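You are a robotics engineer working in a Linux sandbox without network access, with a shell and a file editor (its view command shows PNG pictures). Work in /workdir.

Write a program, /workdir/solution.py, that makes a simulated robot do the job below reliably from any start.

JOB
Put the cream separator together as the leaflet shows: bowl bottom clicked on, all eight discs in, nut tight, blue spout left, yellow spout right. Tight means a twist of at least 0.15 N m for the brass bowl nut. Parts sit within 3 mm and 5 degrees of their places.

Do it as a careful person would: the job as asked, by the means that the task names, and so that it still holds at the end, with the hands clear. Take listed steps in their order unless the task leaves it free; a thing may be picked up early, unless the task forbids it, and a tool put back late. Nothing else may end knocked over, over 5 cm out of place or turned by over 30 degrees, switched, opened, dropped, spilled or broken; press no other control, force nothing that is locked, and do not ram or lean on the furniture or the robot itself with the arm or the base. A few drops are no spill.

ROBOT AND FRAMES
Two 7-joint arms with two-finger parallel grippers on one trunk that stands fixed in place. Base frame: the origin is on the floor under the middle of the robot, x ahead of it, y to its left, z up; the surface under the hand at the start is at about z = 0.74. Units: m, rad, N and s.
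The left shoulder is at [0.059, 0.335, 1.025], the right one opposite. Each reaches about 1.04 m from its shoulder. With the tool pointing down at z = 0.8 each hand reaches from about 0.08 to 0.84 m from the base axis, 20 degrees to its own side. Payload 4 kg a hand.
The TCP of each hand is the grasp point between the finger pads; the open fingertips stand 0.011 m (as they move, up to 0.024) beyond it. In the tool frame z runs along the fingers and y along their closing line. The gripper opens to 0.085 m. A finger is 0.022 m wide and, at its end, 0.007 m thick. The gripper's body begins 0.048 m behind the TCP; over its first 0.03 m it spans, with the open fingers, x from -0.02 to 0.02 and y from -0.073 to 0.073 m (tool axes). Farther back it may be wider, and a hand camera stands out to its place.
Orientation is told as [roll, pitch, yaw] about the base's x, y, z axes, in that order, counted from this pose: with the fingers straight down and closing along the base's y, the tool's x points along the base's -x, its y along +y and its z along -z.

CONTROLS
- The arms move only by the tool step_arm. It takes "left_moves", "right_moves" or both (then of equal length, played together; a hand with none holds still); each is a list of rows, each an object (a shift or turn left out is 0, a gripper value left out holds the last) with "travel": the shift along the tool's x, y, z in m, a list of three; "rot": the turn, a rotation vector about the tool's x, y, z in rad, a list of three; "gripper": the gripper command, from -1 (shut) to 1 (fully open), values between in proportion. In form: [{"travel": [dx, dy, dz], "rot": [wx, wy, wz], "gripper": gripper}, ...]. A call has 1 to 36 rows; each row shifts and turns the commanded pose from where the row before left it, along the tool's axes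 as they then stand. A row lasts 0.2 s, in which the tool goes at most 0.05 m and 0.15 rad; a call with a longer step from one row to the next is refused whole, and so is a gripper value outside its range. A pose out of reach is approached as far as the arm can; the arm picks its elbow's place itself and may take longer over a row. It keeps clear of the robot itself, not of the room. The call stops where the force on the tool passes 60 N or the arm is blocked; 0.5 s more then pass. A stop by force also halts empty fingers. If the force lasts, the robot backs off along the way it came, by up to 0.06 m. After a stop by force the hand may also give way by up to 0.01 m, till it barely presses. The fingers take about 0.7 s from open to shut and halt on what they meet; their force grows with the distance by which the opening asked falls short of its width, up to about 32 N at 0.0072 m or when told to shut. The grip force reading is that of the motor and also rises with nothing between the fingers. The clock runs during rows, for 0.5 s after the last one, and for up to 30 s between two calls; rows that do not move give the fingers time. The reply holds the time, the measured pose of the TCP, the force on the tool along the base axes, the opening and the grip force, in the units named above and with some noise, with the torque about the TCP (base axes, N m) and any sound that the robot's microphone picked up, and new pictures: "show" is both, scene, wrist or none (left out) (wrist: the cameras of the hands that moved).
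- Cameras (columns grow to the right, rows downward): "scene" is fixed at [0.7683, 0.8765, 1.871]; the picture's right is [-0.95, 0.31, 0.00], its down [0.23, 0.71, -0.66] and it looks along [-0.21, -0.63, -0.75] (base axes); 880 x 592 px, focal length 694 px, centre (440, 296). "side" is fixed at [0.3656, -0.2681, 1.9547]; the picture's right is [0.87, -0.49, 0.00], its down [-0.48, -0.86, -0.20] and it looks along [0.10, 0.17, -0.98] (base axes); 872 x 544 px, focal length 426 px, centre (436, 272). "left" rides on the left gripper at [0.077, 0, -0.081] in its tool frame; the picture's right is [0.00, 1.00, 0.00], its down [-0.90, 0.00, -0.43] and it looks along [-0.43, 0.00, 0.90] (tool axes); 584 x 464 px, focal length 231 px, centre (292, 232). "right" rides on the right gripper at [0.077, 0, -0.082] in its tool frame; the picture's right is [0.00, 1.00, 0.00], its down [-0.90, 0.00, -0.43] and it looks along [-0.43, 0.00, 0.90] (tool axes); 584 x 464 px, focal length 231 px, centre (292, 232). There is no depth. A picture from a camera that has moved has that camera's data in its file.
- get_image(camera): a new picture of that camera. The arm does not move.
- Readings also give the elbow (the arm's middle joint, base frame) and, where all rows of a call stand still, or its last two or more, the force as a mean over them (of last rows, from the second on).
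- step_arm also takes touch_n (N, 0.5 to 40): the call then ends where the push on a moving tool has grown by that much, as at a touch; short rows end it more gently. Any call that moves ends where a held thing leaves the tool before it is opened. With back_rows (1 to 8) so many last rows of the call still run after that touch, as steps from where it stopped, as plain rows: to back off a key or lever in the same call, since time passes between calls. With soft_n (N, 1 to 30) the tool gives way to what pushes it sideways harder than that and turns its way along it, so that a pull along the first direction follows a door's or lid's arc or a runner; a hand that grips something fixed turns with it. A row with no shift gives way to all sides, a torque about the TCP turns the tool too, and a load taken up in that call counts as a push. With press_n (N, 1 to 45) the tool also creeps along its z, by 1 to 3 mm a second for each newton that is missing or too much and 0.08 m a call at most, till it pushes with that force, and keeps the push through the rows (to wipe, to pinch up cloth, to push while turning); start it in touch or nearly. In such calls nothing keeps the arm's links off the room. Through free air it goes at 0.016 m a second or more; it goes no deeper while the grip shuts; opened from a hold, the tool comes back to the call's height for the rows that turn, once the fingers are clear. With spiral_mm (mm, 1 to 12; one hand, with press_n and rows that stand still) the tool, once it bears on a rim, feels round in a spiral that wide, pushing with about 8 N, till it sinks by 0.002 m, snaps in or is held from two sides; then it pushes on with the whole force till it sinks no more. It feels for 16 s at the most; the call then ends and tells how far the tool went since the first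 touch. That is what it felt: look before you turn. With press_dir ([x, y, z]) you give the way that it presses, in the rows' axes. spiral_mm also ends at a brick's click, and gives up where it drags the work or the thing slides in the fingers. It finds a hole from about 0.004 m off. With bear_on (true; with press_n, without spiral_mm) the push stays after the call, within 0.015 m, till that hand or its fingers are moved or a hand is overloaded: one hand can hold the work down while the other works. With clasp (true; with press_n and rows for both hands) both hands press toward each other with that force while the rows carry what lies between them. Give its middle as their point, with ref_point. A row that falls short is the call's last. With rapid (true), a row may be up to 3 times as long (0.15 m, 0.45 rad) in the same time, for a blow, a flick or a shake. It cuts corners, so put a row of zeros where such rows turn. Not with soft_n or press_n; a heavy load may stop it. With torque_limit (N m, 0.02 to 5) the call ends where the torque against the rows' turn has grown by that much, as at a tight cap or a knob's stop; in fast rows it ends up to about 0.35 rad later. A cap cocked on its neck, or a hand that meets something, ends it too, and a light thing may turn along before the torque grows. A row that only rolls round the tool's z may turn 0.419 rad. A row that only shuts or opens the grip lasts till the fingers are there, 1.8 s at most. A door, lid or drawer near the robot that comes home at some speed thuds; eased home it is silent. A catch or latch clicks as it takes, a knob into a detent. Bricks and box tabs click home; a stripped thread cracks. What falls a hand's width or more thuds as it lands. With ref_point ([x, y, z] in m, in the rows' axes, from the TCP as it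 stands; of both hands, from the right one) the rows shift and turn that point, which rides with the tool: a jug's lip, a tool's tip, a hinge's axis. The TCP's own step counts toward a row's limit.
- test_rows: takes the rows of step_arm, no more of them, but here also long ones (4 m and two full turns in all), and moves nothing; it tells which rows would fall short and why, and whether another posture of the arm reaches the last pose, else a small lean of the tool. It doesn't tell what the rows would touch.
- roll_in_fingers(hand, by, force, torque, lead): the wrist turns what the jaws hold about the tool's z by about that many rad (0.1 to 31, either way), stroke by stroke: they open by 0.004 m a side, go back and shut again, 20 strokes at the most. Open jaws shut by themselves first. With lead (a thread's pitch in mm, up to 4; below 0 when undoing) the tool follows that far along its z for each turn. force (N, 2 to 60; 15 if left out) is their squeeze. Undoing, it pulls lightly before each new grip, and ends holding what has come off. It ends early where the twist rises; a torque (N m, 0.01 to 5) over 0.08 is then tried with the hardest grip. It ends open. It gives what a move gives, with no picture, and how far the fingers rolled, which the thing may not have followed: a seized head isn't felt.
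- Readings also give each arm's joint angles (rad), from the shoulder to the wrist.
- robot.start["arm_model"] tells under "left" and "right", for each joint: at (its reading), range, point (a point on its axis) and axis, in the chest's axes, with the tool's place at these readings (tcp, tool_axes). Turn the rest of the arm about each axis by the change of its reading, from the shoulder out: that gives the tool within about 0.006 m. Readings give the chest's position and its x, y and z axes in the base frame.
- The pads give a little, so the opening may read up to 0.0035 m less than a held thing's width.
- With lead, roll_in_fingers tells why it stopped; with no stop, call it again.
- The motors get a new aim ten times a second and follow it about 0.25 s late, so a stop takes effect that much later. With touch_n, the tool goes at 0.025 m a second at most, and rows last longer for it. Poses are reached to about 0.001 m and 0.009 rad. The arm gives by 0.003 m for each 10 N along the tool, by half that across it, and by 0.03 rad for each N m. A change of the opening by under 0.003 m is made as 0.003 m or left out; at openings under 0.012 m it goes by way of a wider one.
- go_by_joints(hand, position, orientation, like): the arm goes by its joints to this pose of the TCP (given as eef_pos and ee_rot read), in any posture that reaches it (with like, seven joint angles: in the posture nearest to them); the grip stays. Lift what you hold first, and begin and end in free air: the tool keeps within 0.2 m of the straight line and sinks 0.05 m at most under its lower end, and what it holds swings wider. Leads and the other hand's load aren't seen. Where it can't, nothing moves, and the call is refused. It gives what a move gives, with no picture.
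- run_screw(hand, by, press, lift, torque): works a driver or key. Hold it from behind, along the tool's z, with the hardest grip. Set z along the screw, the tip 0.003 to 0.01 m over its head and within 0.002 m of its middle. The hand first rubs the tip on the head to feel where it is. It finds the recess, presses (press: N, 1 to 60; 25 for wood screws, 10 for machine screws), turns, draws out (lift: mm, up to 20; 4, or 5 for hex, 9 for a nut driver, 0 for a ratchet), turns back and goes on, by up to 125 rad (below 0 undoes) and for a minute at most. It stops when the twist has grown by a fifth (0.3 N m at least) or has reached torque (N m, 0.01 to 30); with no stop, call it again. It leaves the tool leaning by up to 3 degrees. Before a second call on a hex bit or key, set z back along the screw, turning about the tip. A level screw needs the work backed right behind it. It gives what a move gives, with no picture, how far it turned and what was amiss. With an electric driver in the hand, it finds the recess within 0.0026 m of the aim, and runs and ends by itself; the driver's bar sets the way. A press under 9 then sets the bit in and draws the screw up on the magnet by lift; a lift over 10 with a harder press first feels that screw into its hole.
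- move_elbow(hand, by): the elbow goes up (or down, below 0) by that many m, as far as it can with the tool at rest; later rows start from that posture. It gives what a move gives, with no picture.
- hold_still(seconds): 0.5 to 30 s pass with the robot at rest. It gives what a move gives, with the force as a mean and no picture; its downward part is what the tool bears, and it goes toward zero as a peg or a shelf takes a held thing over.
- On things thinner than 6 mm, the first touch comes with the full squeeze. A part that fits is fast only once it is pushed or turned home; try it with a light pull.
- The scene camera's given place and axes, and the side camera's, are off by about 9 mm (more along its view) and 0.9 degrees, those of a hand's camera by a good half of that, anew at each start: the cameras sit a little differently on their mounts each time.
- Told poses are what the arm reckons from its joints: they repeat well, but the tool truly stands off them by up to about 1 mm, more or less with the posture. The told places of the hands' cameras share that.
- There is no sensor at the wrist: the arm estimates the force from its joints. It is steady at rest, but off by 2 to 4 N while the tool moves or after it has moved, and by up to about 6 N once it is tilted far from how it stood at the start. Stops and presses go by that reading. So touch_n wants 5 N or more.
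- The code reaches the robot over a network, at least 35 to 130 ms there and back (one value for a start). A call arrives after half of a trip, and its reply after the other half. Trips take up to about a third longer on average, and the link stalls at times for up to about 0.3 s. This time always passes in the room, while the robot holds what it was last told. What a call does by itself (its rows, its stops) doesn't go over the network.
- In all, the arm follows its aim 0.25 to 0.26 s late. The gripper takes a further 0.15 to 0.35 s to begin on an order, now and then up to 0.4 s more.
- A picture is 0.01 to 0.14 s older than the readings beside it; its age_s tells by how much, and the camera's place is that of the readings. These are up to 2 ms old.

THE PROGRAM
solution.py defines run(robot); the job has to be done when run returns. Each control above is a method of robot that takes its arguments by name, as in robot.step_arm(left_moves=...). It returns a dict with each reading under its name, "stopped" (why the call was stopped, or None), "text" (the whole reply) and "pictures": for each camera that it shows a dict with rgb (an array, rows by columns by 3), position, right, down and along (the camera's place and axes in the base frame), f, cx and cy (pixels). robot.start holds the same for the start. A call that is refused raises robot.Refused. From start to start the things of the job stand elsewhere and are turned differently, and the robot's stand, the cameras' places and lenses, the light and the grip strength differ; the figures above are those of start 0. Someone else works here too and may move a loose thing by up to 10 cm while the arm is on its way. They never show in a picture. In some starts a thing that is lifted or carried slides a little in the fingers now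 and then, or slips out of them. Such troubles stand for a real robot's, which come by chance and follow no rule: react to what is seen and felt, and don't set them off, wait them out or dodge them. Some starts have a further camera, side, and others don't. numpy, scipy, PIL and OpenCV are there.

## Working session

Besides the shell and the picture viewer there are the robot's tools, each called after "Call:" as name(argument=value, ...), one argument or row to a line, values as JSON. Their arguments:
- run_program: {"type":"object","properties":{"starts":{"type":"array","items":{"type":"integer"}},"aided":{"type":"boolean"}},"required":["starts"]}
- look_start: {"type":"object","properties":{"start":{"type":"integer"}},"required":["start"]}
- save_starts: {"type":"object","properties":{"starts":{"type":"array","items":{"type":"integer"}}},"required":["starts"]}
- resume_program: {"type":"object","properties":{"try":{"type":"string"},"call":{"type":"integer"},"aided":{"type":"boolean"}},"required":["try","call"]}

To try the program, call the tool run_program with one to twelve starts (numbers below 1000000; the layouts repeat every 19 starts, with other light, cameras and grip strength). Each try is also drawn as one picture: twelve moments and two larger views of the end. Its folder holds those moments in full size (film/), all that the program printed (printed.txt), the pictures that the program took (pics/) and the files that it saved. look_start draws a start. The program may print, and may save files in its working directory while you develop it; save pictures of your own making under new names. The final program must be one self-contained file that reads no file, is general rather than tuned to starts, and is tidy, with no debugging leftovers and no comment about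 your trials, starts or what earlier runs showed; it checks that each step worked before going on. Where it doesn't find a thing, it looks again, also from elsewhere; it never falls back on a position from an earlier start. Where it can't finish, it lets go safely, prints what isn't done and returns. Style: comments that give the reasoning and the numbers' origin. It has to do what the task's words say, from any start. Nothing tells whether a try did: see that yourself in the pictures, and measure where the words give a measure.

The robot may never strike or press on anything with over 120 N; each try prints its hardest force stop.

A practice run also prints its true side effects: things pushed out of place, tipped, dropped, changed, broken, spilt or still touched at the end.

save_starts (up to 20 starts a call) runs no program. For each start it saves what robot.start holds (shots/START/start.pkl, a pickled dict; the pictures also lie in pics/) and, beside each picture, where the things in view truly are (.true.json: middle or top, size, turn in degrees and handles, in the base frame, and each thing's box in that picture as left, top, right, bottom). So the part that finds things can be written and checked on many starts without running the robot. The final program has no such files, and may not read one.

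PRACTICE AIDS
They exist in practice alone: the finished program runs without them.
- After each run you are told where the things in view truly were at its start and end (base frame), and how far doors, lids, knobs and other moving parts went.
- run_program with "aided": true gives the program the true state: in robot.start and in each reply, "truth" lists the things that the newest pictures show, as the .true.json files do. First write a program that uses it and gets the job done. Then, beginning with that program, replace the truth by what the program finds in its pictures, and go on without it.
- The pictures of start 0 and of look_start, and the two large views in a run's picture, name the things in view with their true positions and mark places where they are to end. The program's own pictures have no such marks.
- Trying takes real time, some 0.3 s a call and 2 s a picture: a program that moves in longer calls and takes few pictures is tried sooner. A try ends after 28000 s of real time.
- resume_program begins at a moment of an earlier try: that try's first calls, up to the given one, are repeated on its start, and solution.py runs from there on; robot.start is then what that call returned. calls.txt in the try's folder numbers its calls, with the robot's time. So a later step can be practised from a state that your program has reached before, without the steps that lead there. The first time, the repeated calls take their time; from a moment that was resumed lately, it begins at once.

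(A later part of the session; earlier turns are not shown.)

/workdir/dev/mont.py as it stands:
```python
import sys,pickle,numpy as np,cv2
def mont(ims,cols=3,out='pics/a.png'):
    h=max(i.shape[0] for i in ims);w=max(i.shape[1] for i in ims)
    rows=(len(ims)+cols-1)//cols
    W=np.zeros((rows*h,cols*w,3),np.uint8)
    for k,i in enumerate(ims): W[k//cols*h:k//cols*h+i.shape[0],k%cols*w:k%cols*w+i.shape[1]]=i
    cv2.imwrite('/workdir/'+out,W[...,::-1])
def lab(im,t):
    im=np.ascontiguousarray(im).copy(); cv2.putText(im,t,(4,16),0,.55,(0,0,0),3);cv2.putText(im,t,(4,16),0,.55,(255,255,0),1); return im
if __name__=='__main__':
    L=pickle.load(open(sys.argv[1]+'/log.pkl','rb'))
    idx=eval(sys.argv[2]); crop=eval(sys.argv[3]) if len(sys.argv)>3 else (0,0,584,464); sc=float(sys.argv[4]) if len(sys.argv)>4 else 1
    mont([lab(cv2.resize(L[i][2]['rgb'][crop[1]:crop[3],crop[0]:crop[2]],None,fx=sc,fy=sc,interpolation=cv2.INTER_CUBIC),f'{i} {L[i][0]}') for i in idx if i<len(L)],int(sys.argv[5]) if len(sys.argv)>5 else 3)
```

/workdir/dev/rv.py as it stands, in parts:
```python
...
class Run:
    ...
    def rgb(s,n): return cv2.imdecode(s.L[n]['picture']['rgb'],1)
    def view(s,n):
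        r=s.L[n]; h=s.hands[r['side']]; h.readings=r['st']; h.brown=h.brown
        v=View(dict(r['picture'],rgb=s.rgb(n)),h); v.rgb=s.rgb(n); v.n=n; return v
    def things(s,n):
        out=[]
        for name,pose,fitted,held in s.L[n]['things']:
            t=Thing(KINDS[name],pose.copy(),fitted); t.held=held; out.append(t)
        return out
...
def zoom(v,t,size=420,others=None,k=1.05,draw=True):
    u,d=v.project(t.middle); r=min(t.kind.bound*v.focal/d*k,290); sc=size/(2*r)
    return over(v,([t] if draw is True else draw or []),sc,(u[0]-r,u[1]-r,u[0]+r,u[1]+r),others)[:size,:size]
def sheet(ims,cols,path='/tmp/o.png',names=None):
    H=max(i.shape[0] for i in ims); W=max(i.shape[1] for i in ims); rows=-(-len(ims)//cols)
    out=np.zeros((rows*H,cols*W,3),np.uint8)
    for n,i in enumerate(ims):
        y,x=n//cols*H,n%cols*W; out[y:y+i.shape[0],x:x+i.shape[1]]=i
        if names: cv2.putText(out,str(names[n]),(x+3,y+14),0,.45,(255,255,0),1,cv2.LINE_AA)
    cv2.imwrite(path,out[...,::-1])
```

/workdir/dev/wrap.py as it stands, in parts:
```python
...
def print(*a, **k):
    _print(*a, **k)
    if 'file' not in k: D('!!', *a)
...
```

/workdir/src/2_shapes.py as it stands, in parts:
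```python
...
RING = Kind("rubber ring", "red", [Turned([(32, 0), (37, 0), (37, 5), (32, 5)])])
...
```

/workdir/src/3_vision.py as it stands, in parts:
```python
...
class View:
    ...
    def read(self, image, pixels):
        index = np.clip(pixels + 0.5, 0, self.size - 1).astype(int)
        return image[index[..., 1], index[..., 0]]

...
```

```bash
cd /workdir && cat > /tmp/a.py <<'E'
exec(open('/workdir/dev/rv.py').read())
R=Run('020_start34')
ns=[36,37,42,43,45,46]
for n in range(36,len(R.L)): print(n,R.L[n]['by'],[(t['name'],t.get('centre'),t.get('tilt')) for t in R.L[n]['truth'] if 'disc' in t['name'] and 'centre' in t and abs(t['centre'][0]-.49)<.04 and abs(t['centre'][1]-.14)<.04])
sheet([R.rgb(n) for n in ns],3,names=ns)
E
python3 /tmp/a.py; cut -c1-170 runs/020_start38/dev.txt | grep -v 'check\|host\|held' | tail -32
```

```text
36 look_at<look_round [('separator disc', [0.456, 0.174, 0.753], 0)]
37 take<attempt [('separator disc', [0.457, 0.175, 0.788], 0)]
38 look_at<search []
39 look_at<search []
40 look_at<look_round []
41 look_at<look_round []
42 look_at<look_round []
43 look_at<search []
44 look_at<search []
45 look_at<look_round []
46 look_at<look_round []
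47 look_at<look_round []
48 look_at<look_round []
49 look_at<search []
50 look_at<search []
51 look_at<look_round []
52 look_at<look_round []
53 look_at<look_round []
54 look_at<look_round []
[211|277] DISC right c0.4 (0.541,-0.039,0.786 f15 l0) (0.636,-0.131,0.872 f0 l0) seat
[216|282]   inspect v25 err [-1.6 -0.8 -0. ] tilt 0.0/0
[229|293]   fingers 0.61 v26 err [-1.4 -1.3 -0.6] tilt 0.9/0 op 25.9
[232|298]   fingers 0.63 v27 err [-0.7 -0.9 -0.7] tilt 1.7/1 op 25.9
[239|310]   lower TOUCH [  0.1  -0.5 127.5] [ 2.2  1.6 -0.2]
[241|314]   lower TOUCH [  0.2  -0.7 109. ] [4.1 2.2 0.1]
[244|321]   lower  [ 0.2 -0.6 86.1] [3.7 1.3 2. ]
[254|331] DISC right c0.4 (0.444,-0.046,0.786 f15 l0) (0.636,-0.131,0.872 f0 l0) seat
[257|334]   inspect v30 err [-1. -1. -0.] tilt 0.0/0
[266|343] !! disc: the fingers didn't shut on the disc
[267|344] DISC right c0.4 (0.443,-0.047,0.786 f15 l0) (0.636,-0.131,0.872 f0 l0) seat
[268|346]   inspect v31 err [-1.1 -1.1 -0. ] tilt 0.0/0
[280|357]   fingers 0.59 v32 err [-0.8 -1.2 -0.1] tilt 1.1/0 op 25.6
[283|362]   fingers 0.67 v33 err [-1.2 -0.7 -0.3] tilt 0.5/1 op 25.6
[289|368]   lower TOUCH [  0.9  -0.3 147. ] [1.2 3.2 0.3]
[290|371]   lower TOUCH [  1.1  -0.1 145.3] [ 1.   1.7 -0.1]
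[316|409] DISC right c0.3 (0.539,0.102,0.786 f15 l0) (0.636,-0.131,0.875 f0 l0) seat
[320|412]   inspect v36 err [-1.3 -0.5 -0. ] tilt 0.0/0
[330|420]   fingers 0.68 v37 err [-1.  -0.5 -0.6] tilt 1.3/0 op 23.9
[334|425]   fingers 0.66 v38 err [-0.9 -0.8 -0.7] tilt 0.2/1 op 23.9
[343|438]   lower  [ 0.7 -0.5 88.7] [-0.2  1.6  6.9]
[353|448] DISC right c0.1 (0.454,0.143,0.786 f45 l0) (0.637,-0.131,0.881 f0 l0) seat
[357|452]   inspect v41 err [-0.4 -1.2 -0. ] tilt 0.0/0
[365|463]   fingers 0.67 v42 err [-0.7 -0.6 -0.6] tilt 1.0/0 op 25.6
[369|471]   fingers 0.69 v43 err [-1.2 -0.6 -0.5] tilt 0.2/1 op 25.6
[375|483]   lower TOUCH [  1.1  -0.5 130. ] [2.7 0.2 0.4]
[380|495]   lower  [ 1.1 -0.2 95.1] [ 3.  -0.1  6.6]
[389|506] DISC right c0.6 (0.520,0.229,0.786 f45 l9) (0.632,-0.131,0.887 f0 l9) seat
[393|510]   inspect v46 err [-1.7 -1.3 -0. ] tilt 0.0/0
[406|523] !! disc: the fingers didn't shut on the disc
[407|525] DISC right c0.6 (0.519,0.228,0.786 f45 l9) (0.632,-0.131,0.887 f0 l9) seat
[408|527]   inspect v47 err [-1.1 -1.8 -0. ] tilt 0.0/0
```

View /tmp/o.png

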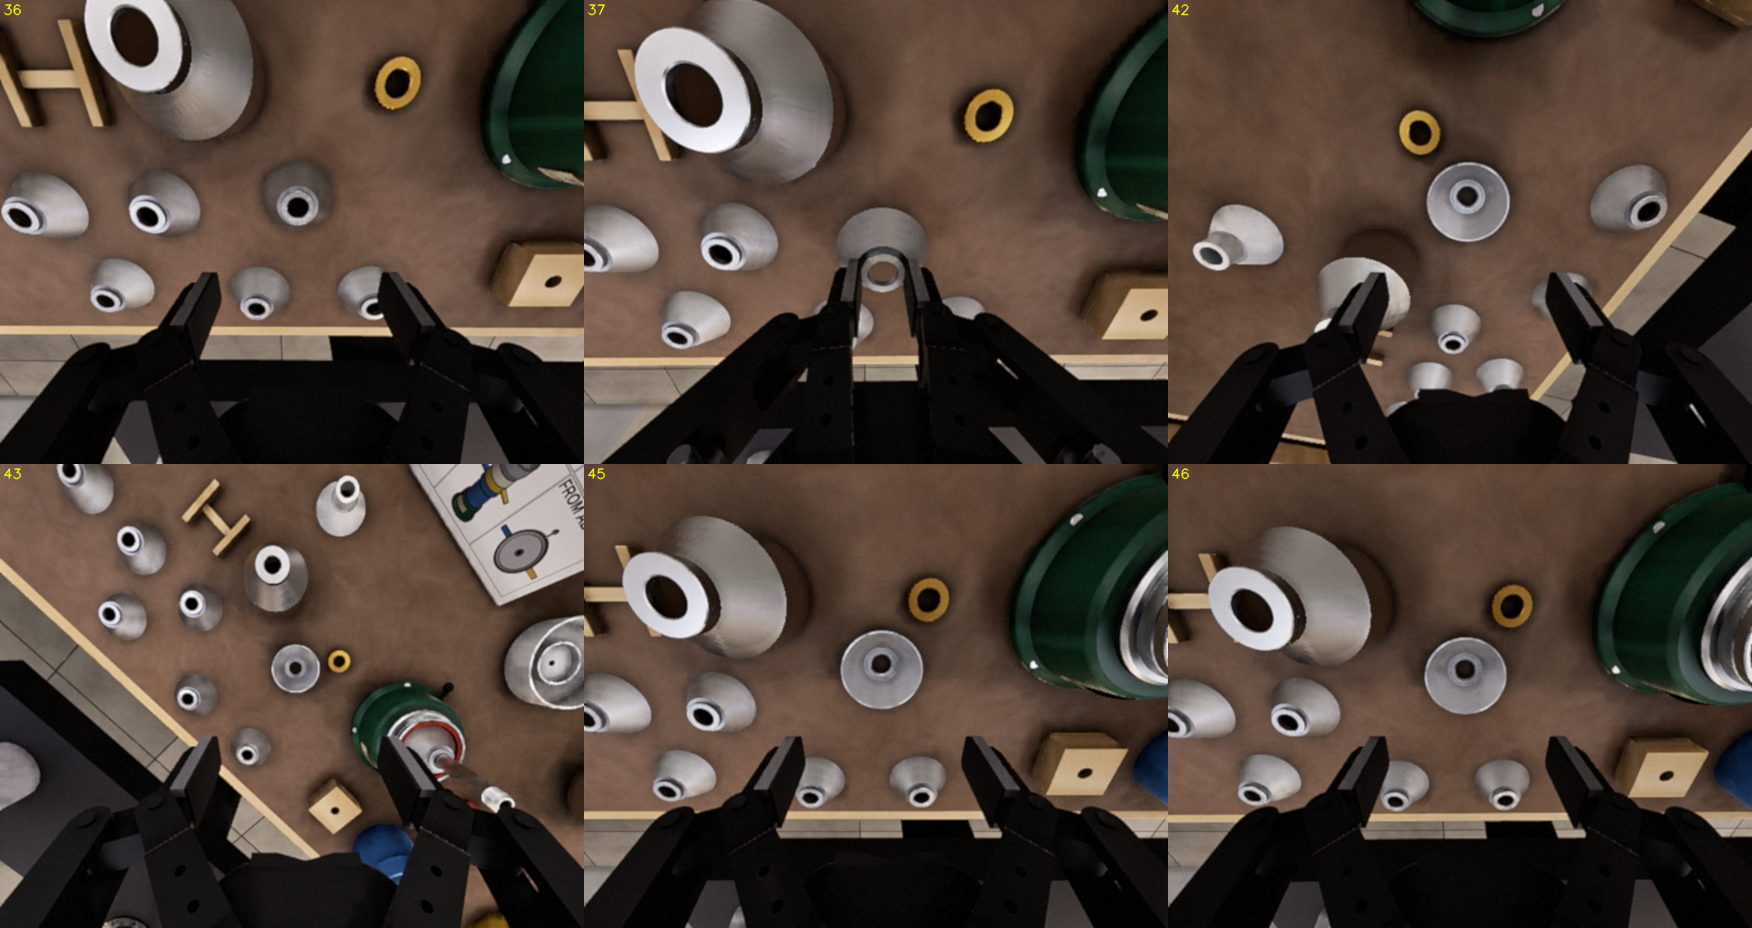

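```bash
cd /workdir && cut -c1-200 runs/020_start38/dev.txt | tail -8; cat runs/020_start38/printed.txt | cut -c1-200; tail -12 runs/020_start38/calls.txt | cut -c1-220; cat > /tmp/a.py <<'E'
exec(open('/workdir/dev/rv.py').read())
R=Run('020_start38')
print(len(R.L))
ns=[30,31,32,46,47,len(R.L)-1]
sheet([R.rgb(n) for n in ns],3,names=ns)
E
python3 /tmp/a.py; grep -l "left the tool" runs/*/dev.txt runs/*/printed.txt
```

```text
[393|510]   inspect v46 err [-1.7 -1.3 -0. ] tilt 0.0/0
[406|523] !! disc: the fingers didn't shut on the disc
[407|525] DISC right c0.6 (0.519,0.228,0.786 f45 l9) (0.632,-0.131,0.887 f0 l9) seat
[408|527]   inspect v47 err [-1.1 -1.8 -0. ] tilt 0.0/0
[416|535]      ['stopped in row 1 (right hand): the held thing left the tool; the commanded pose is now the measured one']
[416|535] !! disc: stopped in row 1 (right hand): the held thing left the tool; the commanded pose is now the measured one
[417|536]      ['stopped in row 2 (right hand): the held thing left the tool; the commanded pose is now the measured one']
[417|536] !! Gave up: stopped in row 2 (right hand): the held thing left the tool; the commanded pose is now the measured one. Not done: disc, disc, disc, disc, top disc, hood, nut, blue spout, yellow
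disc: the fingers didn't shut on the disc
disc: the fingers didn't shut on the disc
disc: stopped in row 1 (right hand): the held thing left the tool; the commanded pose is now the measured one
Gave up: stopped in row 2 (right hand): the held thing left the tool; the commanded pose is now the measured one. Not done: disc, disc, disc, disc, top disc, hood, nut, blue spout, yellow spout, float
246 406.4 s step_arm
247 407.4 s step_arm
248 407.7 s test_rows
249 407.9 s test_rows
250 408.9 s step_arm
251 409.0 s get_image
252 410.3 s step_arm
253 411.3 s step_arm
254 413.4 s step_arm
255 414.4 s step_arm
256 416.3 s step_arm
257 417.4 s step_arm
48
runs/020_start34/dev.txt
runs/020_start38/dev.txt
runs/007_start7/printed.txt
runs/009_start6/printed.txt
runs/020_start34/printed.txt
runs/020_start38/printed.txt
```

View /tmp/o.png

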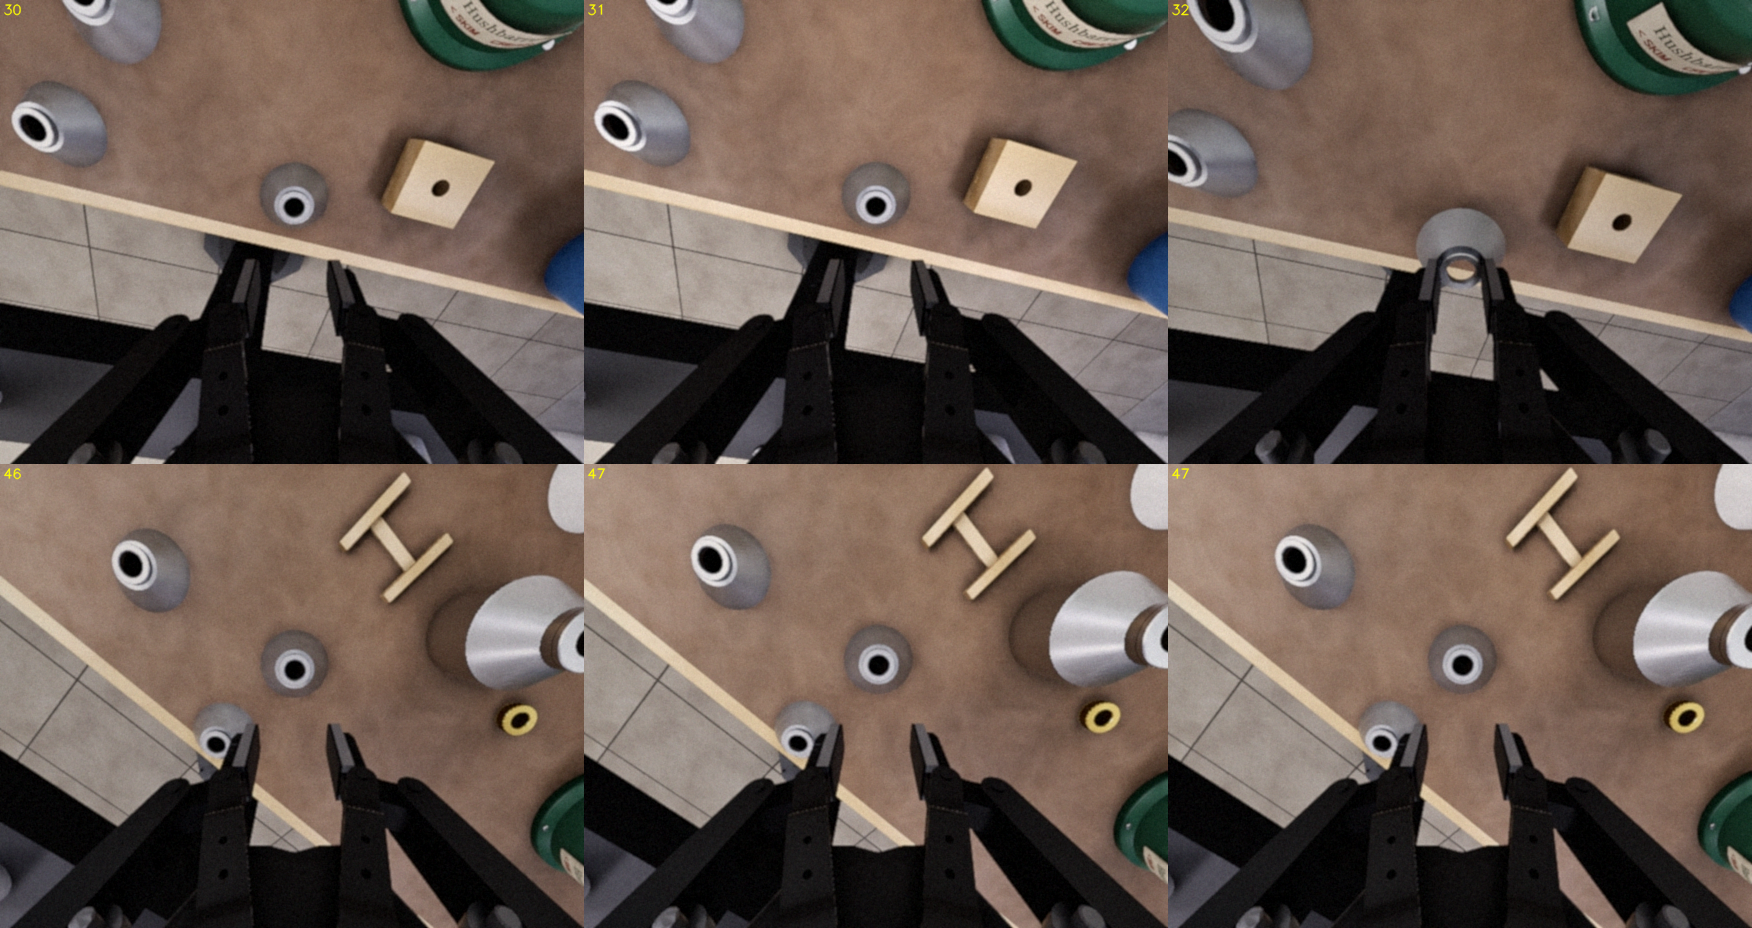

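```bash
cd /workdir && grep -n -B3 -A2 "left the tool" runs/007_start7/printed.txt runs/009_start6/printed.txt | cut -c1-230 | head -40; for s in 33 35; do cut -c1-200 runs/020_start$s/dev.txt | grep -A7 RUBBER | head -12; done
```

```text
runs/007_start7/printed.txt-1-0 [0.363 0.085] w 0.0261 0.0261 dt 3.3 in hand [-0.0001  0.0003 -0.0004] 0 lift 0.023 []
runs/007_start7/printed.txt:2:  !! stopped in row 3 (left hand): the held thing left the tool; the commanded pose is now the measured one []
runs/007_start7/printed.txt-3-1 [0.367 0.181] w 0.0 0.0 dt 0.9 in hand [-0.0189  0.0085 -0.0836] 0 lift 0.084 []
runs/007_start7/printed.txt:4:LOST t 31.1 [0.3679, 0.1805, 0.8698] [-0.002, 0.0, 3.138] F [-1.1, -0.1, 0.3] M [0.02, -0.18, 0.0] op 0.0 25.2 ['stopped in row 3 (left hand): the held thing left the tool; the commanded pose is now t
runs/007_start7/printed.txt-5-{'name': 'separator disc', 'centre': [0.349, 0.189, 0.753], 'size': [0.063, 0.061, 0.026], 'yaw': -95.0, 'tilt': 0, 'foot_top_z': [0.74, 0.766]}
runs/007_start7/printed.txt-6-MOVED before 2 separator disc [0.349, 0.189, 0.753] 0
--
runs/009_start6/printed.txt-10-ring low t 64.9 [0.4575, -0.0511, 0.8865] [-0.002, 0.785, 2.445] F [-1.0, 1.4, 1.0] M [-0.08, -0.02, 0.0] op 0.0041 35.1 []
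runs/009_start6/printed.txt-11-ring touch [ 0.48737801 -0.03146036  0.8175    ] t 67.7 [0.4568, -0.0511, 0.845] [0.0, 0.789, 2.447] F [-2.0, 2.0, 2.2] M [-0.2, -0.19, 0.07] op 0.0041 34.9 [TOUCH]
runs/009_start6/printed.txt-12-disc0 shut t 82.8 [0.3617, 0.0455, 0.7899] [0.0, -0.003, 3.138] F [-1.9, 0.0, 5.6] M [-0.09, -0.17, 0.06] op 0.0 28.7 []
runs/009_start6/printed.txt:13:  !! stopped in row 2 (left hand): the held thing left the tool; the commanded pose is now the measured one []
runs/009_start6/printed.txt-14-disc0 touch foot [-0.      0.0007  0.1512] t 87.8 [0.4894, -0.0302, 0.9411] [0.0, 0.0, 3.14] F [0.9, 0.7, 2.4] M [-0.04, 0.17, -0.14] op 0.0 29.3 [TOUCH]
runs/009_start6/printed.txt-15-  spiral [-0.0019 -0.0045  0.1512] t 104.9 [0.4875, -0.0354, 0.9411] [0.002, 0.01, -3.142] F [6.0, 2.8, 7.3] M [-0.09, 0.18, -0.06] op 0.0 31.2 ['the left tool went since the first touch: [-0.0021, -
[187|211] RUBBER RING left c0.7 (0.728,0.246,0.766 f0 l45) (0.612,-0.155,0.844 f-30 l45) seat
[190|214]   inspect v24 err [ 0.5  1.3 -5.5] tilt 0.0/8
[190|215] RUBBER RING left c0.7 (0.724,0.245,0.766 f0 l45) (0.612,-0.155,0.844 f-30 l45) seat
[192|216]   inspect v25 err [ 0.7  1.4 -5.5] tilt 0.0/8
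[204|227]   fingers 0.77 v26 err [-1.5  1.2  0.5] tilt 4.0/8 op 4.0
[204|228] !! rubber ring: no way found to bring the rubber ring to its place
[207|232] !! rubber ring: no way found to bring the rubber ring to its place
[209|236] !! rubber ring: no way found to bring the rubber ring to its place
[211|239] !! rubber ring: no way found to bring the rubber ring to its place
[213|241] !! rubber ring: no way found to bring the rubber ring to its place
[142|181] RUBBER RING left c0.7 (0.623,0.393,0.766 f0 l45) (0.606,-0.049,0.844 f-45 l45) seat
[145|185]   inspect v20 err [ 2.8 -1.2 -5.5] tilt 0.0/8
[156|198]   fingers 0.73 v21 err [0.7 0.1 1.5] tilt 0.8/7 op 4.0
[156|199] !! rubber ring: no way found to bring the rubber ring to its place
[159|203] !! rubber ring: no way found to bring the rubber ring to its place
[162|208] !! rubber ring: no way found to bring the rubber ring to its place
[164|210] !! rubber ring: no way found to bring the rubber ring to its place
[165|213] !! rubber ring: no way found to bring the rubber ring to its place
```

```bash
cd /workdir && for s in 34 36 37 38; do echo == $s; cut -c1-150 runs/020_start$s/dev.txt | awk '/RUBBER/{f=1} /DISC/{if(f)exit} f' | head -16; done; cat > /tmp/a.py <<'E'
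exec(open('/workdir/dev/rv.py').read())
ims=[];names=[]
for run in ['020_start34','020_start37','020_start38','018_start32']:
    R=Run(run); last=None
    for n,r in enumerate(R.L):
        t=[t for t in r['truth'] if 'ring' in t['name']]
        if t:
            c=(t[0]['centre'],t[0]['tilt'])
            if c!=last and c[0][2]>.8 and c[0][2]<.83: print(run,n,r['by'],c)
            last=c
    ns=[n for n,r in enumerate(R.L) if r['by'].startswith('look_at<look_round') and any(t[0]=='rubber ring' and t[2] for t in r['things'])][:2]
    for n in ns:
        ring=[t for t in R.things(n) if t.kind is RING][0]
        ims.append(zoom(R.view(n),ring,430,draw=False,k=1.5)); names.append(run[-2:]+' '+str(n))
sheet(ims,4,names=names)
E
python3 /tmp/a.py
```

```text
== 34
[167|216] RUBBER RING left c0.7 (0.624,0.344,0.766 f0 l45) (0.507,-0.047,0.844 f-45 l45) seat
[171|220]   inspect v20 err [0.1 0.4 0.5] tilt 0.0/0
[182|231]   fingers 0.77 v21 err [ 0.5  1.3 -1.6] tilt 2.0/2 op 4.0
[182|231]   held left c0.6 (0.624,0.344,0.801 f0 l45) (0.508,-0.048,0.844 f-45 l46) seat
[186|237]   fingers 0.73 v22 err [ 0.6  0.3 -1.4] tilt 0.7/2 op 4.0
[186|237]   host 0.73 moved [0. 0.] at [538.  -29.5]
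[195|248]   lower  [-0.5  0.6 78.6] [0.4 1.8 5. ]
[201|255]   check1 0.79 v23 off [-1.3  1.   1.8] tilt 0.1  seat err [ 2.  -1.5 -4.5] tilt 0.0/7
[205|259]   check2 0.75 v24 off [ 0.5 -0.  -1.1] tilt 2.4  seat err [ 2.  -1.5 -4.5] tilt 0.0/7
== 36
[132|156] RUBBER RING left c0.7 (0.640,0.419,0.766 f0 l45) (0.508,0.002,0.844 f-45 l45) seat
[136|161]   inspect v20 err [2.7 0.7 0.5] tilt 0.0/0
[149|172]   fingers 0.81 v21 err [ 2.6  1.4 -0.6] tilt 1.8/0 op 4.0
[149|173]   held left c0.6 (0.641,0.419,0.801 f0 l45) (0.510,0.001,0.845 f-45 l46) seat
[153|179]   fingers 0.78 v22 err [ 2.5  0.  -0.8] tilt 1.0/2 op 4.0
[153|179]   host 0.78 moved [0. 0.] at [539.5  19.3]
[165|194]   lower TOUCH [ 0.3 -1.4 79.5] [-0.6  0.6  0.1]
[167|196]   lower TOUCH [ 0.2 -1.3 79.5] [-0.5  0.8  0.2]
[184|221]   SPIRAL [ 1.8  0.3 79.5] None
[185|223]   lower TOUCH [ 2.   0.7 79.3] [-1.   0.4 -0.8]
[193|235]   SPIRAL [ 1.9  0.8 79.5] stopped in row 2 (left hand): it sank and bears again, or is held from
[195|238]   lower TOUCH [ 2.   0.8 79.5] [-0.5  0.  -1. ]
[203|253]   SPIRAL [ 1.8  0.9 79.7] stopped in row 2 (left hand): it sank and bears again, or is held from
[204|255]   lower TOUCH [ 1.9  0.8 79.7] [-0.3  0.2 -0.8]
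[212|266]   SPIRAL [ 1.9  0.8 80.2] stopped in row 2 (left hand): it sank and bears again, or is held from
[214|268]   lower TOUCH [ 1.9  0.9 80.2] [-0.9  0.2 -0.3]
== 37
[128|160] RUBBER RING left c0.7 (0.657,0.467,0.766 f0 l45) (0.620,-0.013,0.844 f-15 l45) seat
[132|165]   inspect v20 err [ 1.7 -0.6  0.5] tilt 0.0/0
[143|176]   fingers 0.81 v21 err [ 0.8 -0.3  0.7] tilt 0.5/0 op 4.1
[143|177]   held left c0.8 (0.657,0.467,0.801 f0 l44) (0.619,-0.013,0.844 f-14 l44) seat
[148|182]   fingers 0.80 v22 err [-0.3 -0.8  0.1] tilt 0.2/0 op 4.1
[148|182]   host 0.80 moved [0. 0.] at [637.6  18.4]
[159|196]   lower TOUCH [ 1.7  0.5 79.6] [-1.1 -0.3 -0.1]
[161|199]   lower TOUCH [ 1.9  0.6 79.5] [-1.   0.3 -1.1]
[167|208]   SPIRAL [ 1.3  1.9 78.8] stopped in row 2 (left hand): it sank and bears again, or is held from
[168|210]   lower  [ 1.9  2.  78.4] [-2.6  0.8  6.2]
[175|219]   check1 0.71 v23 off [-0.8  0.3  2.7] tilt 0.9  seat err [-2.4 -2.6 -3.5] tilt 0.0/6
[179|223]   check2 0.76 v24 off [-0.2 -0.3 -0.6] tilt 0.8  seat err [-2.4 -2.6 -3.5] tilt 0.0/6
== 38
[146|188] RUBBER RING left c0.7 (0.735,0.253,0.766 f0 l45) (0.610,-0.156,0.844 f-30 l45) seat
[150|192]   inspect v20 err [-0.4  0.6  0.5] tilt 0.0/0
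[162|206]   fingers 0.82 v21 err [-1.   0.7 -0.1] tilt 0.4/0 op 4.0
[162|207]   held left c0.7 (0.735,0.254,0.801 f0 l44) (0.611,-0.157,0.844 f-30 l44) seat
[167|214]   fingers 0.75 v22 err [ 0.3  1.4 -0.9] tilt 0.7/0 op 4.0
[167|214]   host 0.75 moved [0. 0.] at [ 635.9 -131.3]
[177|227]   lower TOUCH [ 0.8 -0.8 80.1] [-0.8  2.5  1.6]
[179|230]   lower TOUCH [ 0.7 -0.8 80.1] [-0.5  2.5  1.3]
[196|259]   SPIRAL [ 2.9  2.6 77.7] None
[204|269]   check1 0.80 v23 off [-1.2  1.6  6.8] tilt 2.4  seat err [-2.1 -1.3  0.5] tilt 0.0/0
[207|273]   check2 0.83 v24 off [0.2 0.8 3.2] tilt 3.0  seat err [-2.1 -1.3  0.5] tilt 0.0/0
020_start34 23 look_at<look_round ([0.536, -0.028, 0.822], 7)
020_start34 28 look_at<look_round ([0.538, -0.03, 0.817], 0)
020_start37 23 look_at<look_round ([0.64, 0.021, 0.821], 6)
020_start37 38 look_at<look_round ([0.639, 0.02, 0.817], 0)
020_start38 23 look_at<look_round ([0.638, -0.13, 0.817], 0)
018_start32 21 look_at<check ([0.538, -0.031, 0.821], 5)
018_start32 25 look_at<check ([0.538, -0.03, 0.817], 0)
```

View /tmp/o.png

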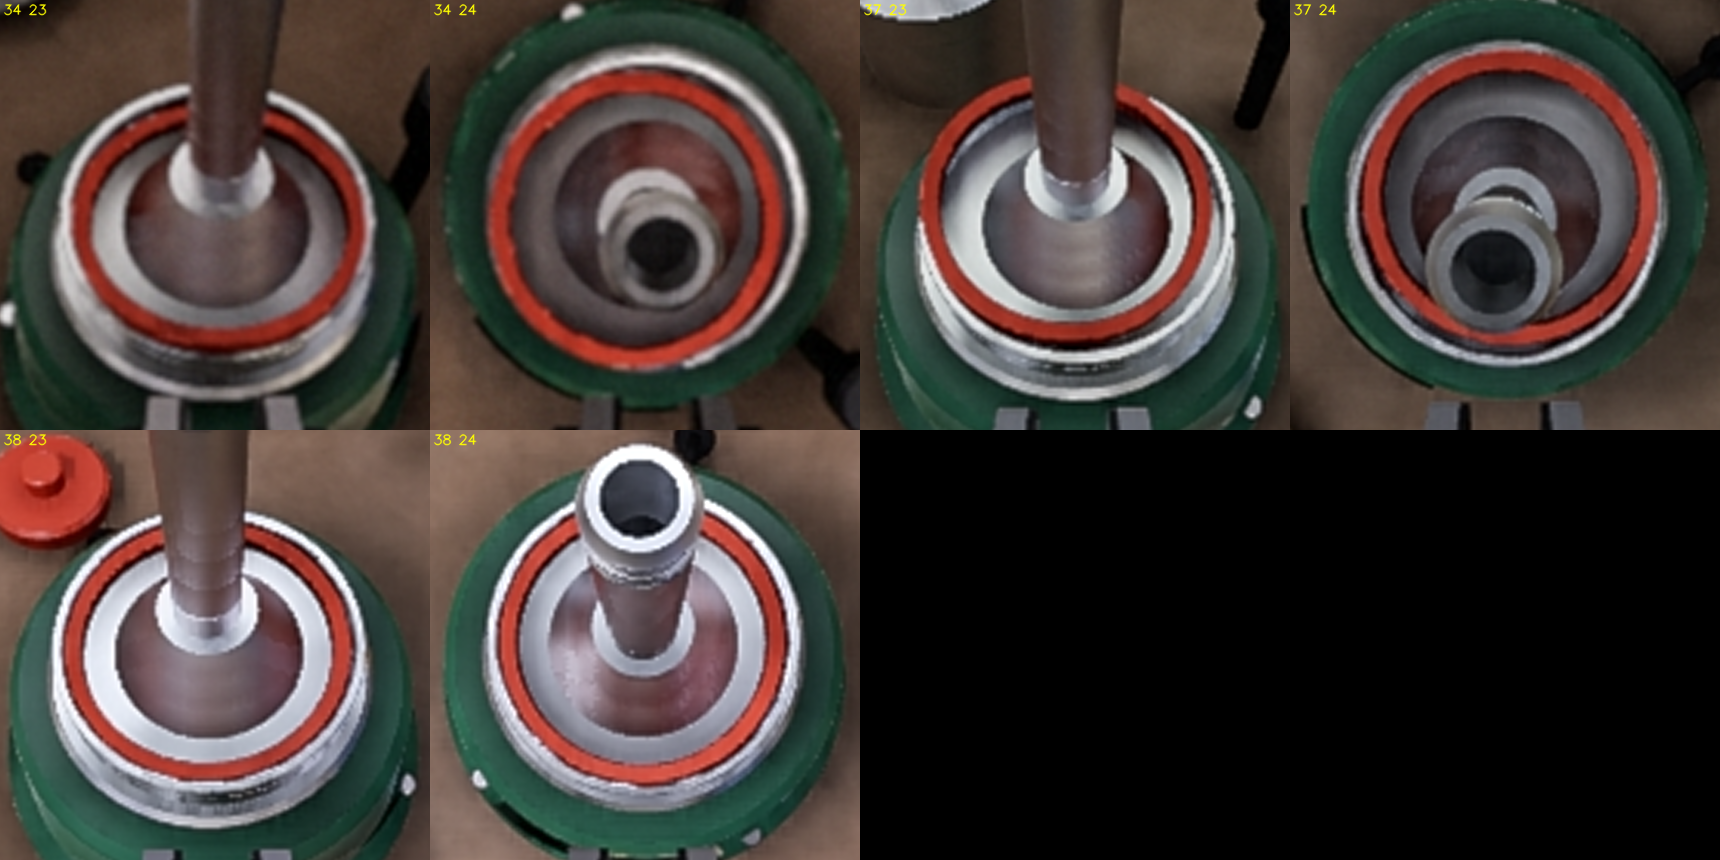

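```bash
cd /workdir && cut -c1-150 runs/020_start37/dev.txt | grep -v 'held\|host\|check2' | sed -n '2,10p;22,200p' | grep -v inspect | head -90; cat > /tmp/a.py <<'E'
exec(open('/workdir/dev/rv.py').read())
for run in ['020_start37','018_start32']:
    R=Run(run); last=None
    for n,r in enumerate(R.L):
        c=[(t['name'][:5],t.get('foot_top_z'),t['tilt']) for t in r['truth'] if 'centre' in t and t['centre'][2]>.81 and r['by'].startswith('look_at')]
        if c and c!=last: print(run,n,[(a,round(b[0]*1000-740),t) for a,b,t in c])
        last=c or last
print([t for t in R.L[0]['truth']+R.L[2]['truth'] if 'ring' in t['name']][:1])
E
python3 /tmp/a.py
```

```text
[67|106] BOWL BOTTOM left c0.1 (0.681,0.181,0.813 f0 l0) (0.638,0.020,0.881 f0 l0) seat
[99|120]   fingers 0.71 v15 no truth op 16.0
[102|125]   fingers 0.63 v16 no truth op 16.0
[108|134]   lower  [-0.1 -0.1 67.2] [0.3 1.  3.5]
[122|153]      ['heard: snap', 'stopped in row 6 (left hand): the force on the tool passed its limit at 60 N (the readings are from after the stop); t
[124|154]   click
[125|156]   check1 0.75 v18 off [-0.1  0.4  0.4] tilt 0.1  seat no truth
[128|160] RUBBER RING left c0.7 (0.657,0.467,0.766 f0 l45) (0.620,-0.013,0.844 f-15 l45) seat
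[207|250]   lower  [ 0.1 -0.4 85.8] [1.1 0.6 0.1]
[212|255]   check1 0.67 v28 off [-0.  -0.8  4.7] tilt 3.9  seat err [-0.4 -0.  -4. ] tilt 0.0/4
[216|259] DISC left c0.7 (0.559,0.237,0.786 f0 l0) (0.638,0.019,0.872 f0 l0) seat
[228|270]   fingers 0.72 v31 err [ 0.2 -0.8  0.2] tilt 0.9/0 op 26.0
[232|275]   fingers 0.67 v32 err [ 0.1 -0.2  0.4] tilt 0.4/1 op 26.0
[242|288]   lower  [-0.   0.1 87.6] [2.1 1.9 3.5]
[247|294]   check1 0.66 v33 off [ 0.4 -0.6  7.8] tilt 3.0  seat err [-0.4 -0.1  2. ] tilt 0.0/5
[250|297] DISC left c0.6 (0.435,0.138,0.786 f0 l0) (0.638,0.019,0.875 f0 l0) seat
[264|312]   fingers 0.66 v36 err [-0.3 -0.8 -0.3] tilt 1.0/0 op 25.6
[267|316]   fingers 0.72 v37 err [-0.  -0.6  0.6] tilt 0.1/1 op 25.6
[275|329]   lower TOUCH [ 0.5 -0.4 94.2] [ 1.8  1.8 -0.5]
[277|334]   lower TOUCH [-0.1 -0.5 91.3] [1.  1.8 0.7]
[282|340]   check1 0.60 v38 off [ 0.2 -1.3  4.1] tilt 2.7  seat err [ 0.8 -0.2 -1. ] tilt 0.0/5
[286|343] DISC left c0.5 (0.443,0.249,0.786 f0 l0) (0.638,0.019,0.881 f0 l0) seat
[299|354]   fingers 0.70 v41 err [ 0.1 -0.3 -0.3] tilt 1.0/0 op 26.0
[303|359]   fingers 0.70 v42 err [-0.8 -0.3 -0. ] tilt 0.3/1 op 26.0
[308|368]   lower TOUCH [  0.1   0.4 135.7] [ 3.4  0.4 -1.5]
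[314|383]   lower  [ 0.3  0.3 96.9] [ 0.6  2.1 11.3]
[320|391]   check1 0.56 v43 off [ 0.5 -0.9  4.7] tilt 2.4  seat err [ 0.4 -0.  -1. ] tilt 0.0/5
[323|393] DISC left c0.5 (0.542,0.322,0.786 f0 l0) (0.637,0.019,0.887 f0 l0) seat
[336|404]   fingers 0.65 v46 err [ 0.  -0.7 -0.4] tilt 1.7/1 op 25.2
[340|410]   fingers 0.73 v47 err [-0.4 -1.1  0.3] tilt 0.1/1 op 25.2
[350|427]   lower TOUCH [  0.8  -0.9 103.4] [1.  0.6 1.1]
[354|432]   check1 0.53 v48 off [ 0.5 -0.7  1.2] tilt 2.0  seat err [-0.6  0.  -1. ] tilt 0.0/5
[358|436] DISC left c0.5 (0.444,0.331,0.786 f0 l9) (0.634,0.020,0.893 f-15 l8) seat
[369|446]   fingers 0.66 v51 err [ 0.4 -1.1  0.5] tilt 0.8/0 op 26.0
[373|453]   fingers 0.72 v52 err [-1.  -0.9 -0.2] tilt 1.3/1 op 26.0
[378|462]   lower TOUCH [  0.1   0.6 155.2] [0.7 1.1 0. ]
[379|467]   lower TOUCH [ -0.4   0.6 154.4] [ 0.5  0.8 -0.3]
[389|494]   check1 0.68 v53 off [-0.4 -0.1  7. ] tilt 2.2  seat err [ 1.1 -0.9 -1. ] tilt 0.0/5
[391|497] DISC left c0.5 (0.557,0.427,0.786 f0 l9) (0.635,0.019,0.899 f-15 l8) seat
[405|509]   fingers 0.73 v56 err [ 1.1 -0.6 -0.3] tilt 0.5/0 op 26.0
[410|516]   fingers 0.72 v57 err [ 0.2 -0.8 -0.5] tilt 0.3/1 op 26.0
[418|551]   lower  [ -1.1  -0.4 114.6] [-0.6  0.7  4.4]
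[423|563]   check1 0.64 v58 off [-0.3 -0.4  6.9] tilt 2.4  seat err [ 1.1  0.2 -1. ] tilt 0.0/5
[426|567] DISC left c0.5 (0.454,0.425,0.786 f0 l9) (0.635,0.019,0.905 f-15 l8) seat
[443|585]   fingers 0.64 v61 err [ 1.1 -0.4 -0.1] tilt 0.8/0 op 26.0
[448|591]   fingers 0.67 v62 err [-0.5 -1.   0.7] tilt 1.0/1 op 25.6
[457|627]   lower  [  1.1   0.5 120.9] [1.6 2.3 5.4]
[462|643]   check1 0.60 v63 off [ 0.8 -0.3  2.5] tilt 4.2  seat err [-0.7 -1.1 -1. ] tilt 0.0/5
[465|646] TOP DISC left c0.5 (0.670,0.310,0.789 f0 l12) (0.632,0.019,0.914 f-15 l12) seat
[479|659]   fingers 0.75 v66 err [ 0.3 -0.5  0.9] tilt 0.4/0 op 23.9
[483|667]   fingers 0.70 v67 err [-0.3 -1.4  1.2] tilt 0.1/1 op 23.9
[487|678]   lower TOUCH [  0.1  -0.3 157.6] [ 0.2 -0.6  0. ]
[488|685]   lower TOUCH [  0.3  -0.5 157.5] [ 0.3 -0.3  0.5]
[494|729]   lower TOUCH [  3.2   1.1 127.8] [0.7 0.9 0.9]
[504|790]   lower TOUCH [  4.3   0.9 127.9] [0.6 0.3 1. ]
[514|840]   lower TOUCH [  4.9   1.  127.9] [1.1 0.6 1.6]
[523|893]   lower TOUCH [  5.2   1.  127.7] [ 2.   0.7 -0.1]
[531|936] !! top disc: the top disc stays 3 mm too high
[532|943] !! top disc: no way found to bring the top disc to its place
[535|956] !! top disc: no way found to bring the top disc to its place
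[537|968] !! top disc: no way found to bring the top disc to its place
[539|982] !! top disc: no way found to bring the top disc to its place
[542|997] !! top disc: no way found to bring the top disc to its place
[544|1011] !! top disc: no way found to bring the top disc to its place
[546|1025] !! top disc: no way found to bring the top disc to its place
[549|1040] !! Gave up: the top disc wouldn't go in. Not done: top disc, hood, nut, blue spout, yellow spout, float chamber, float, tank, plug
020_start37 23 [('red r', 74, 6)]
020_start37 28 [('red r', 74, 6), ('separ', 79, 4)]
020_start37 33 [('red r', 74, 6), ('separ', 79, 5), ('separ', 85, 5)]
020_start37 38 [('red r', 75, 0), ('separ', 86, 5), ('separ', 75, 5), ('separ', 81, 5)]
020_start37 43 [('red r', 75, 0), ('separ', 86, 5), ('separ', 93, 5), ('separ', 75, 5), ('separ', 81, 5)]
020_start37 48 [('red r', 75, 0), ('separ', 86, 5), ('separ', 93, 5), ('separ', 75, 5), ('separ', 81, 5), ('separ', 99, 5)]
020_start37 53 [('red r', 75, 0), ('separ', 86, 5), ('separ', 93, 5), ('separ', 105, 5), ('separ', 75, 5), ('separ', 81, 5), ('separ', 99, 5)]
020_start37 58 [('red r', 75, 0), ('separ', 86, 5), ('separ', 93, 5), ('separ', 105, 5), ('separ', 75, 5), ('separ', 81, 5), ('separ', 99, 5), ('separ', 111, 5)]
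020_start37 63 [('red r', 75, 0), ('separ', 86, 5), ('separ', 93, 5), ('separ', 105, 5), ('separ', 116, 5), ('separ', 75, 5), ('separ', 81, 5), ('separ', 98, 5), ('separ', 111, 5)]
018_start32 21 [('red r', 75, 5)]
018_start32 25 [('red r', 75, 0), ('separ', 77, 0)]
018_start32 29 [('red r', 75, 0), ('separ', 83, 0), ('separ', 77, 0)]
018_start32 33 [('red r', 75, 0), ('separ', 83, 0), ('separ', 77, 0), ('separ', 89, 0)]
018_start32 37 [('red r', 75, 0), ('separ', 83, 0), ('separ', 95, 0), ('separ', 77, 0), ('separ', 89, 0)]
018_start32 41 [('red r', 75, 0), ('separ', 83, 0), ('separ', 95, 0), ('separ', 77, 0), ('separ', 89, 0), ('separ', 101, 0)]
018_start32 45 [('red r', 75, 0), ('separ', 83, 0), ('separ', 95, 0), ('separ', 107, 0), ('separ', 77, 0), ('separ', 89, 0), ('separ', 101, 0)]
018_start32 49 [('red r', 75, 0), ('separ', 83, 0), ('separ', 95, 0), ('separ', 107, 0), ('separ', 113, 0), ('separ', 77, 0), ('separ', 89, 0), ('separ', 101, 0)]
018_start32 53 [('red r', 75, 0), ('separ', 83, 0), ('separ', 95, 0), ('separ', 107, 0), ('separ', 113, 0), ('separ', 77, 0), ('separ', 89, 0), ('separ', 101, 0), ('separ', 119, 0)]
018_start32 57 [('red r', 75, 0), ('separ', 83, 0), ('separ', 95, 0), ('separ', 106, 0), ('separ', 112, 0), ('separ', 77, 0), ('separ', 89, 0), ('separ', 101, 0), ('separ', 118, 0), ('white', 124, 0)]
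018_start32 61 [('red r', 75, 0), ('separ', 83, 0), ('separ', 95, 0), ('separ', 106, 0), ('separ', 112, 0), ('separ', 77, 0), ('separ', 89, 0), ('separ', 100, 0), ('separ', 118, 0), ('white', 124, 0), ('separ', 80, 0)]
018_start32 69 [('red r', 75, 0), ('separ', 83, 0), ('separ', 95, 0), ('separ', 106, 0), ('separ', 112, 0), ('separ', 77, 0), ('separ', 89, 0), ('separ', 100, 0), ('separ', 118, 0), ('white', 124, 0), ('separ', 80, 0), ('blue ', 60, 0)]
[{'name': 'red rubber ring', 'centre': [0.6, 0.341, 0.748], 'size': [0.074, 0.074, 0.005], 'yaw': 40.0, 'tilt': 8, 'foot_top_z': [0.738, 0.758]}]
```

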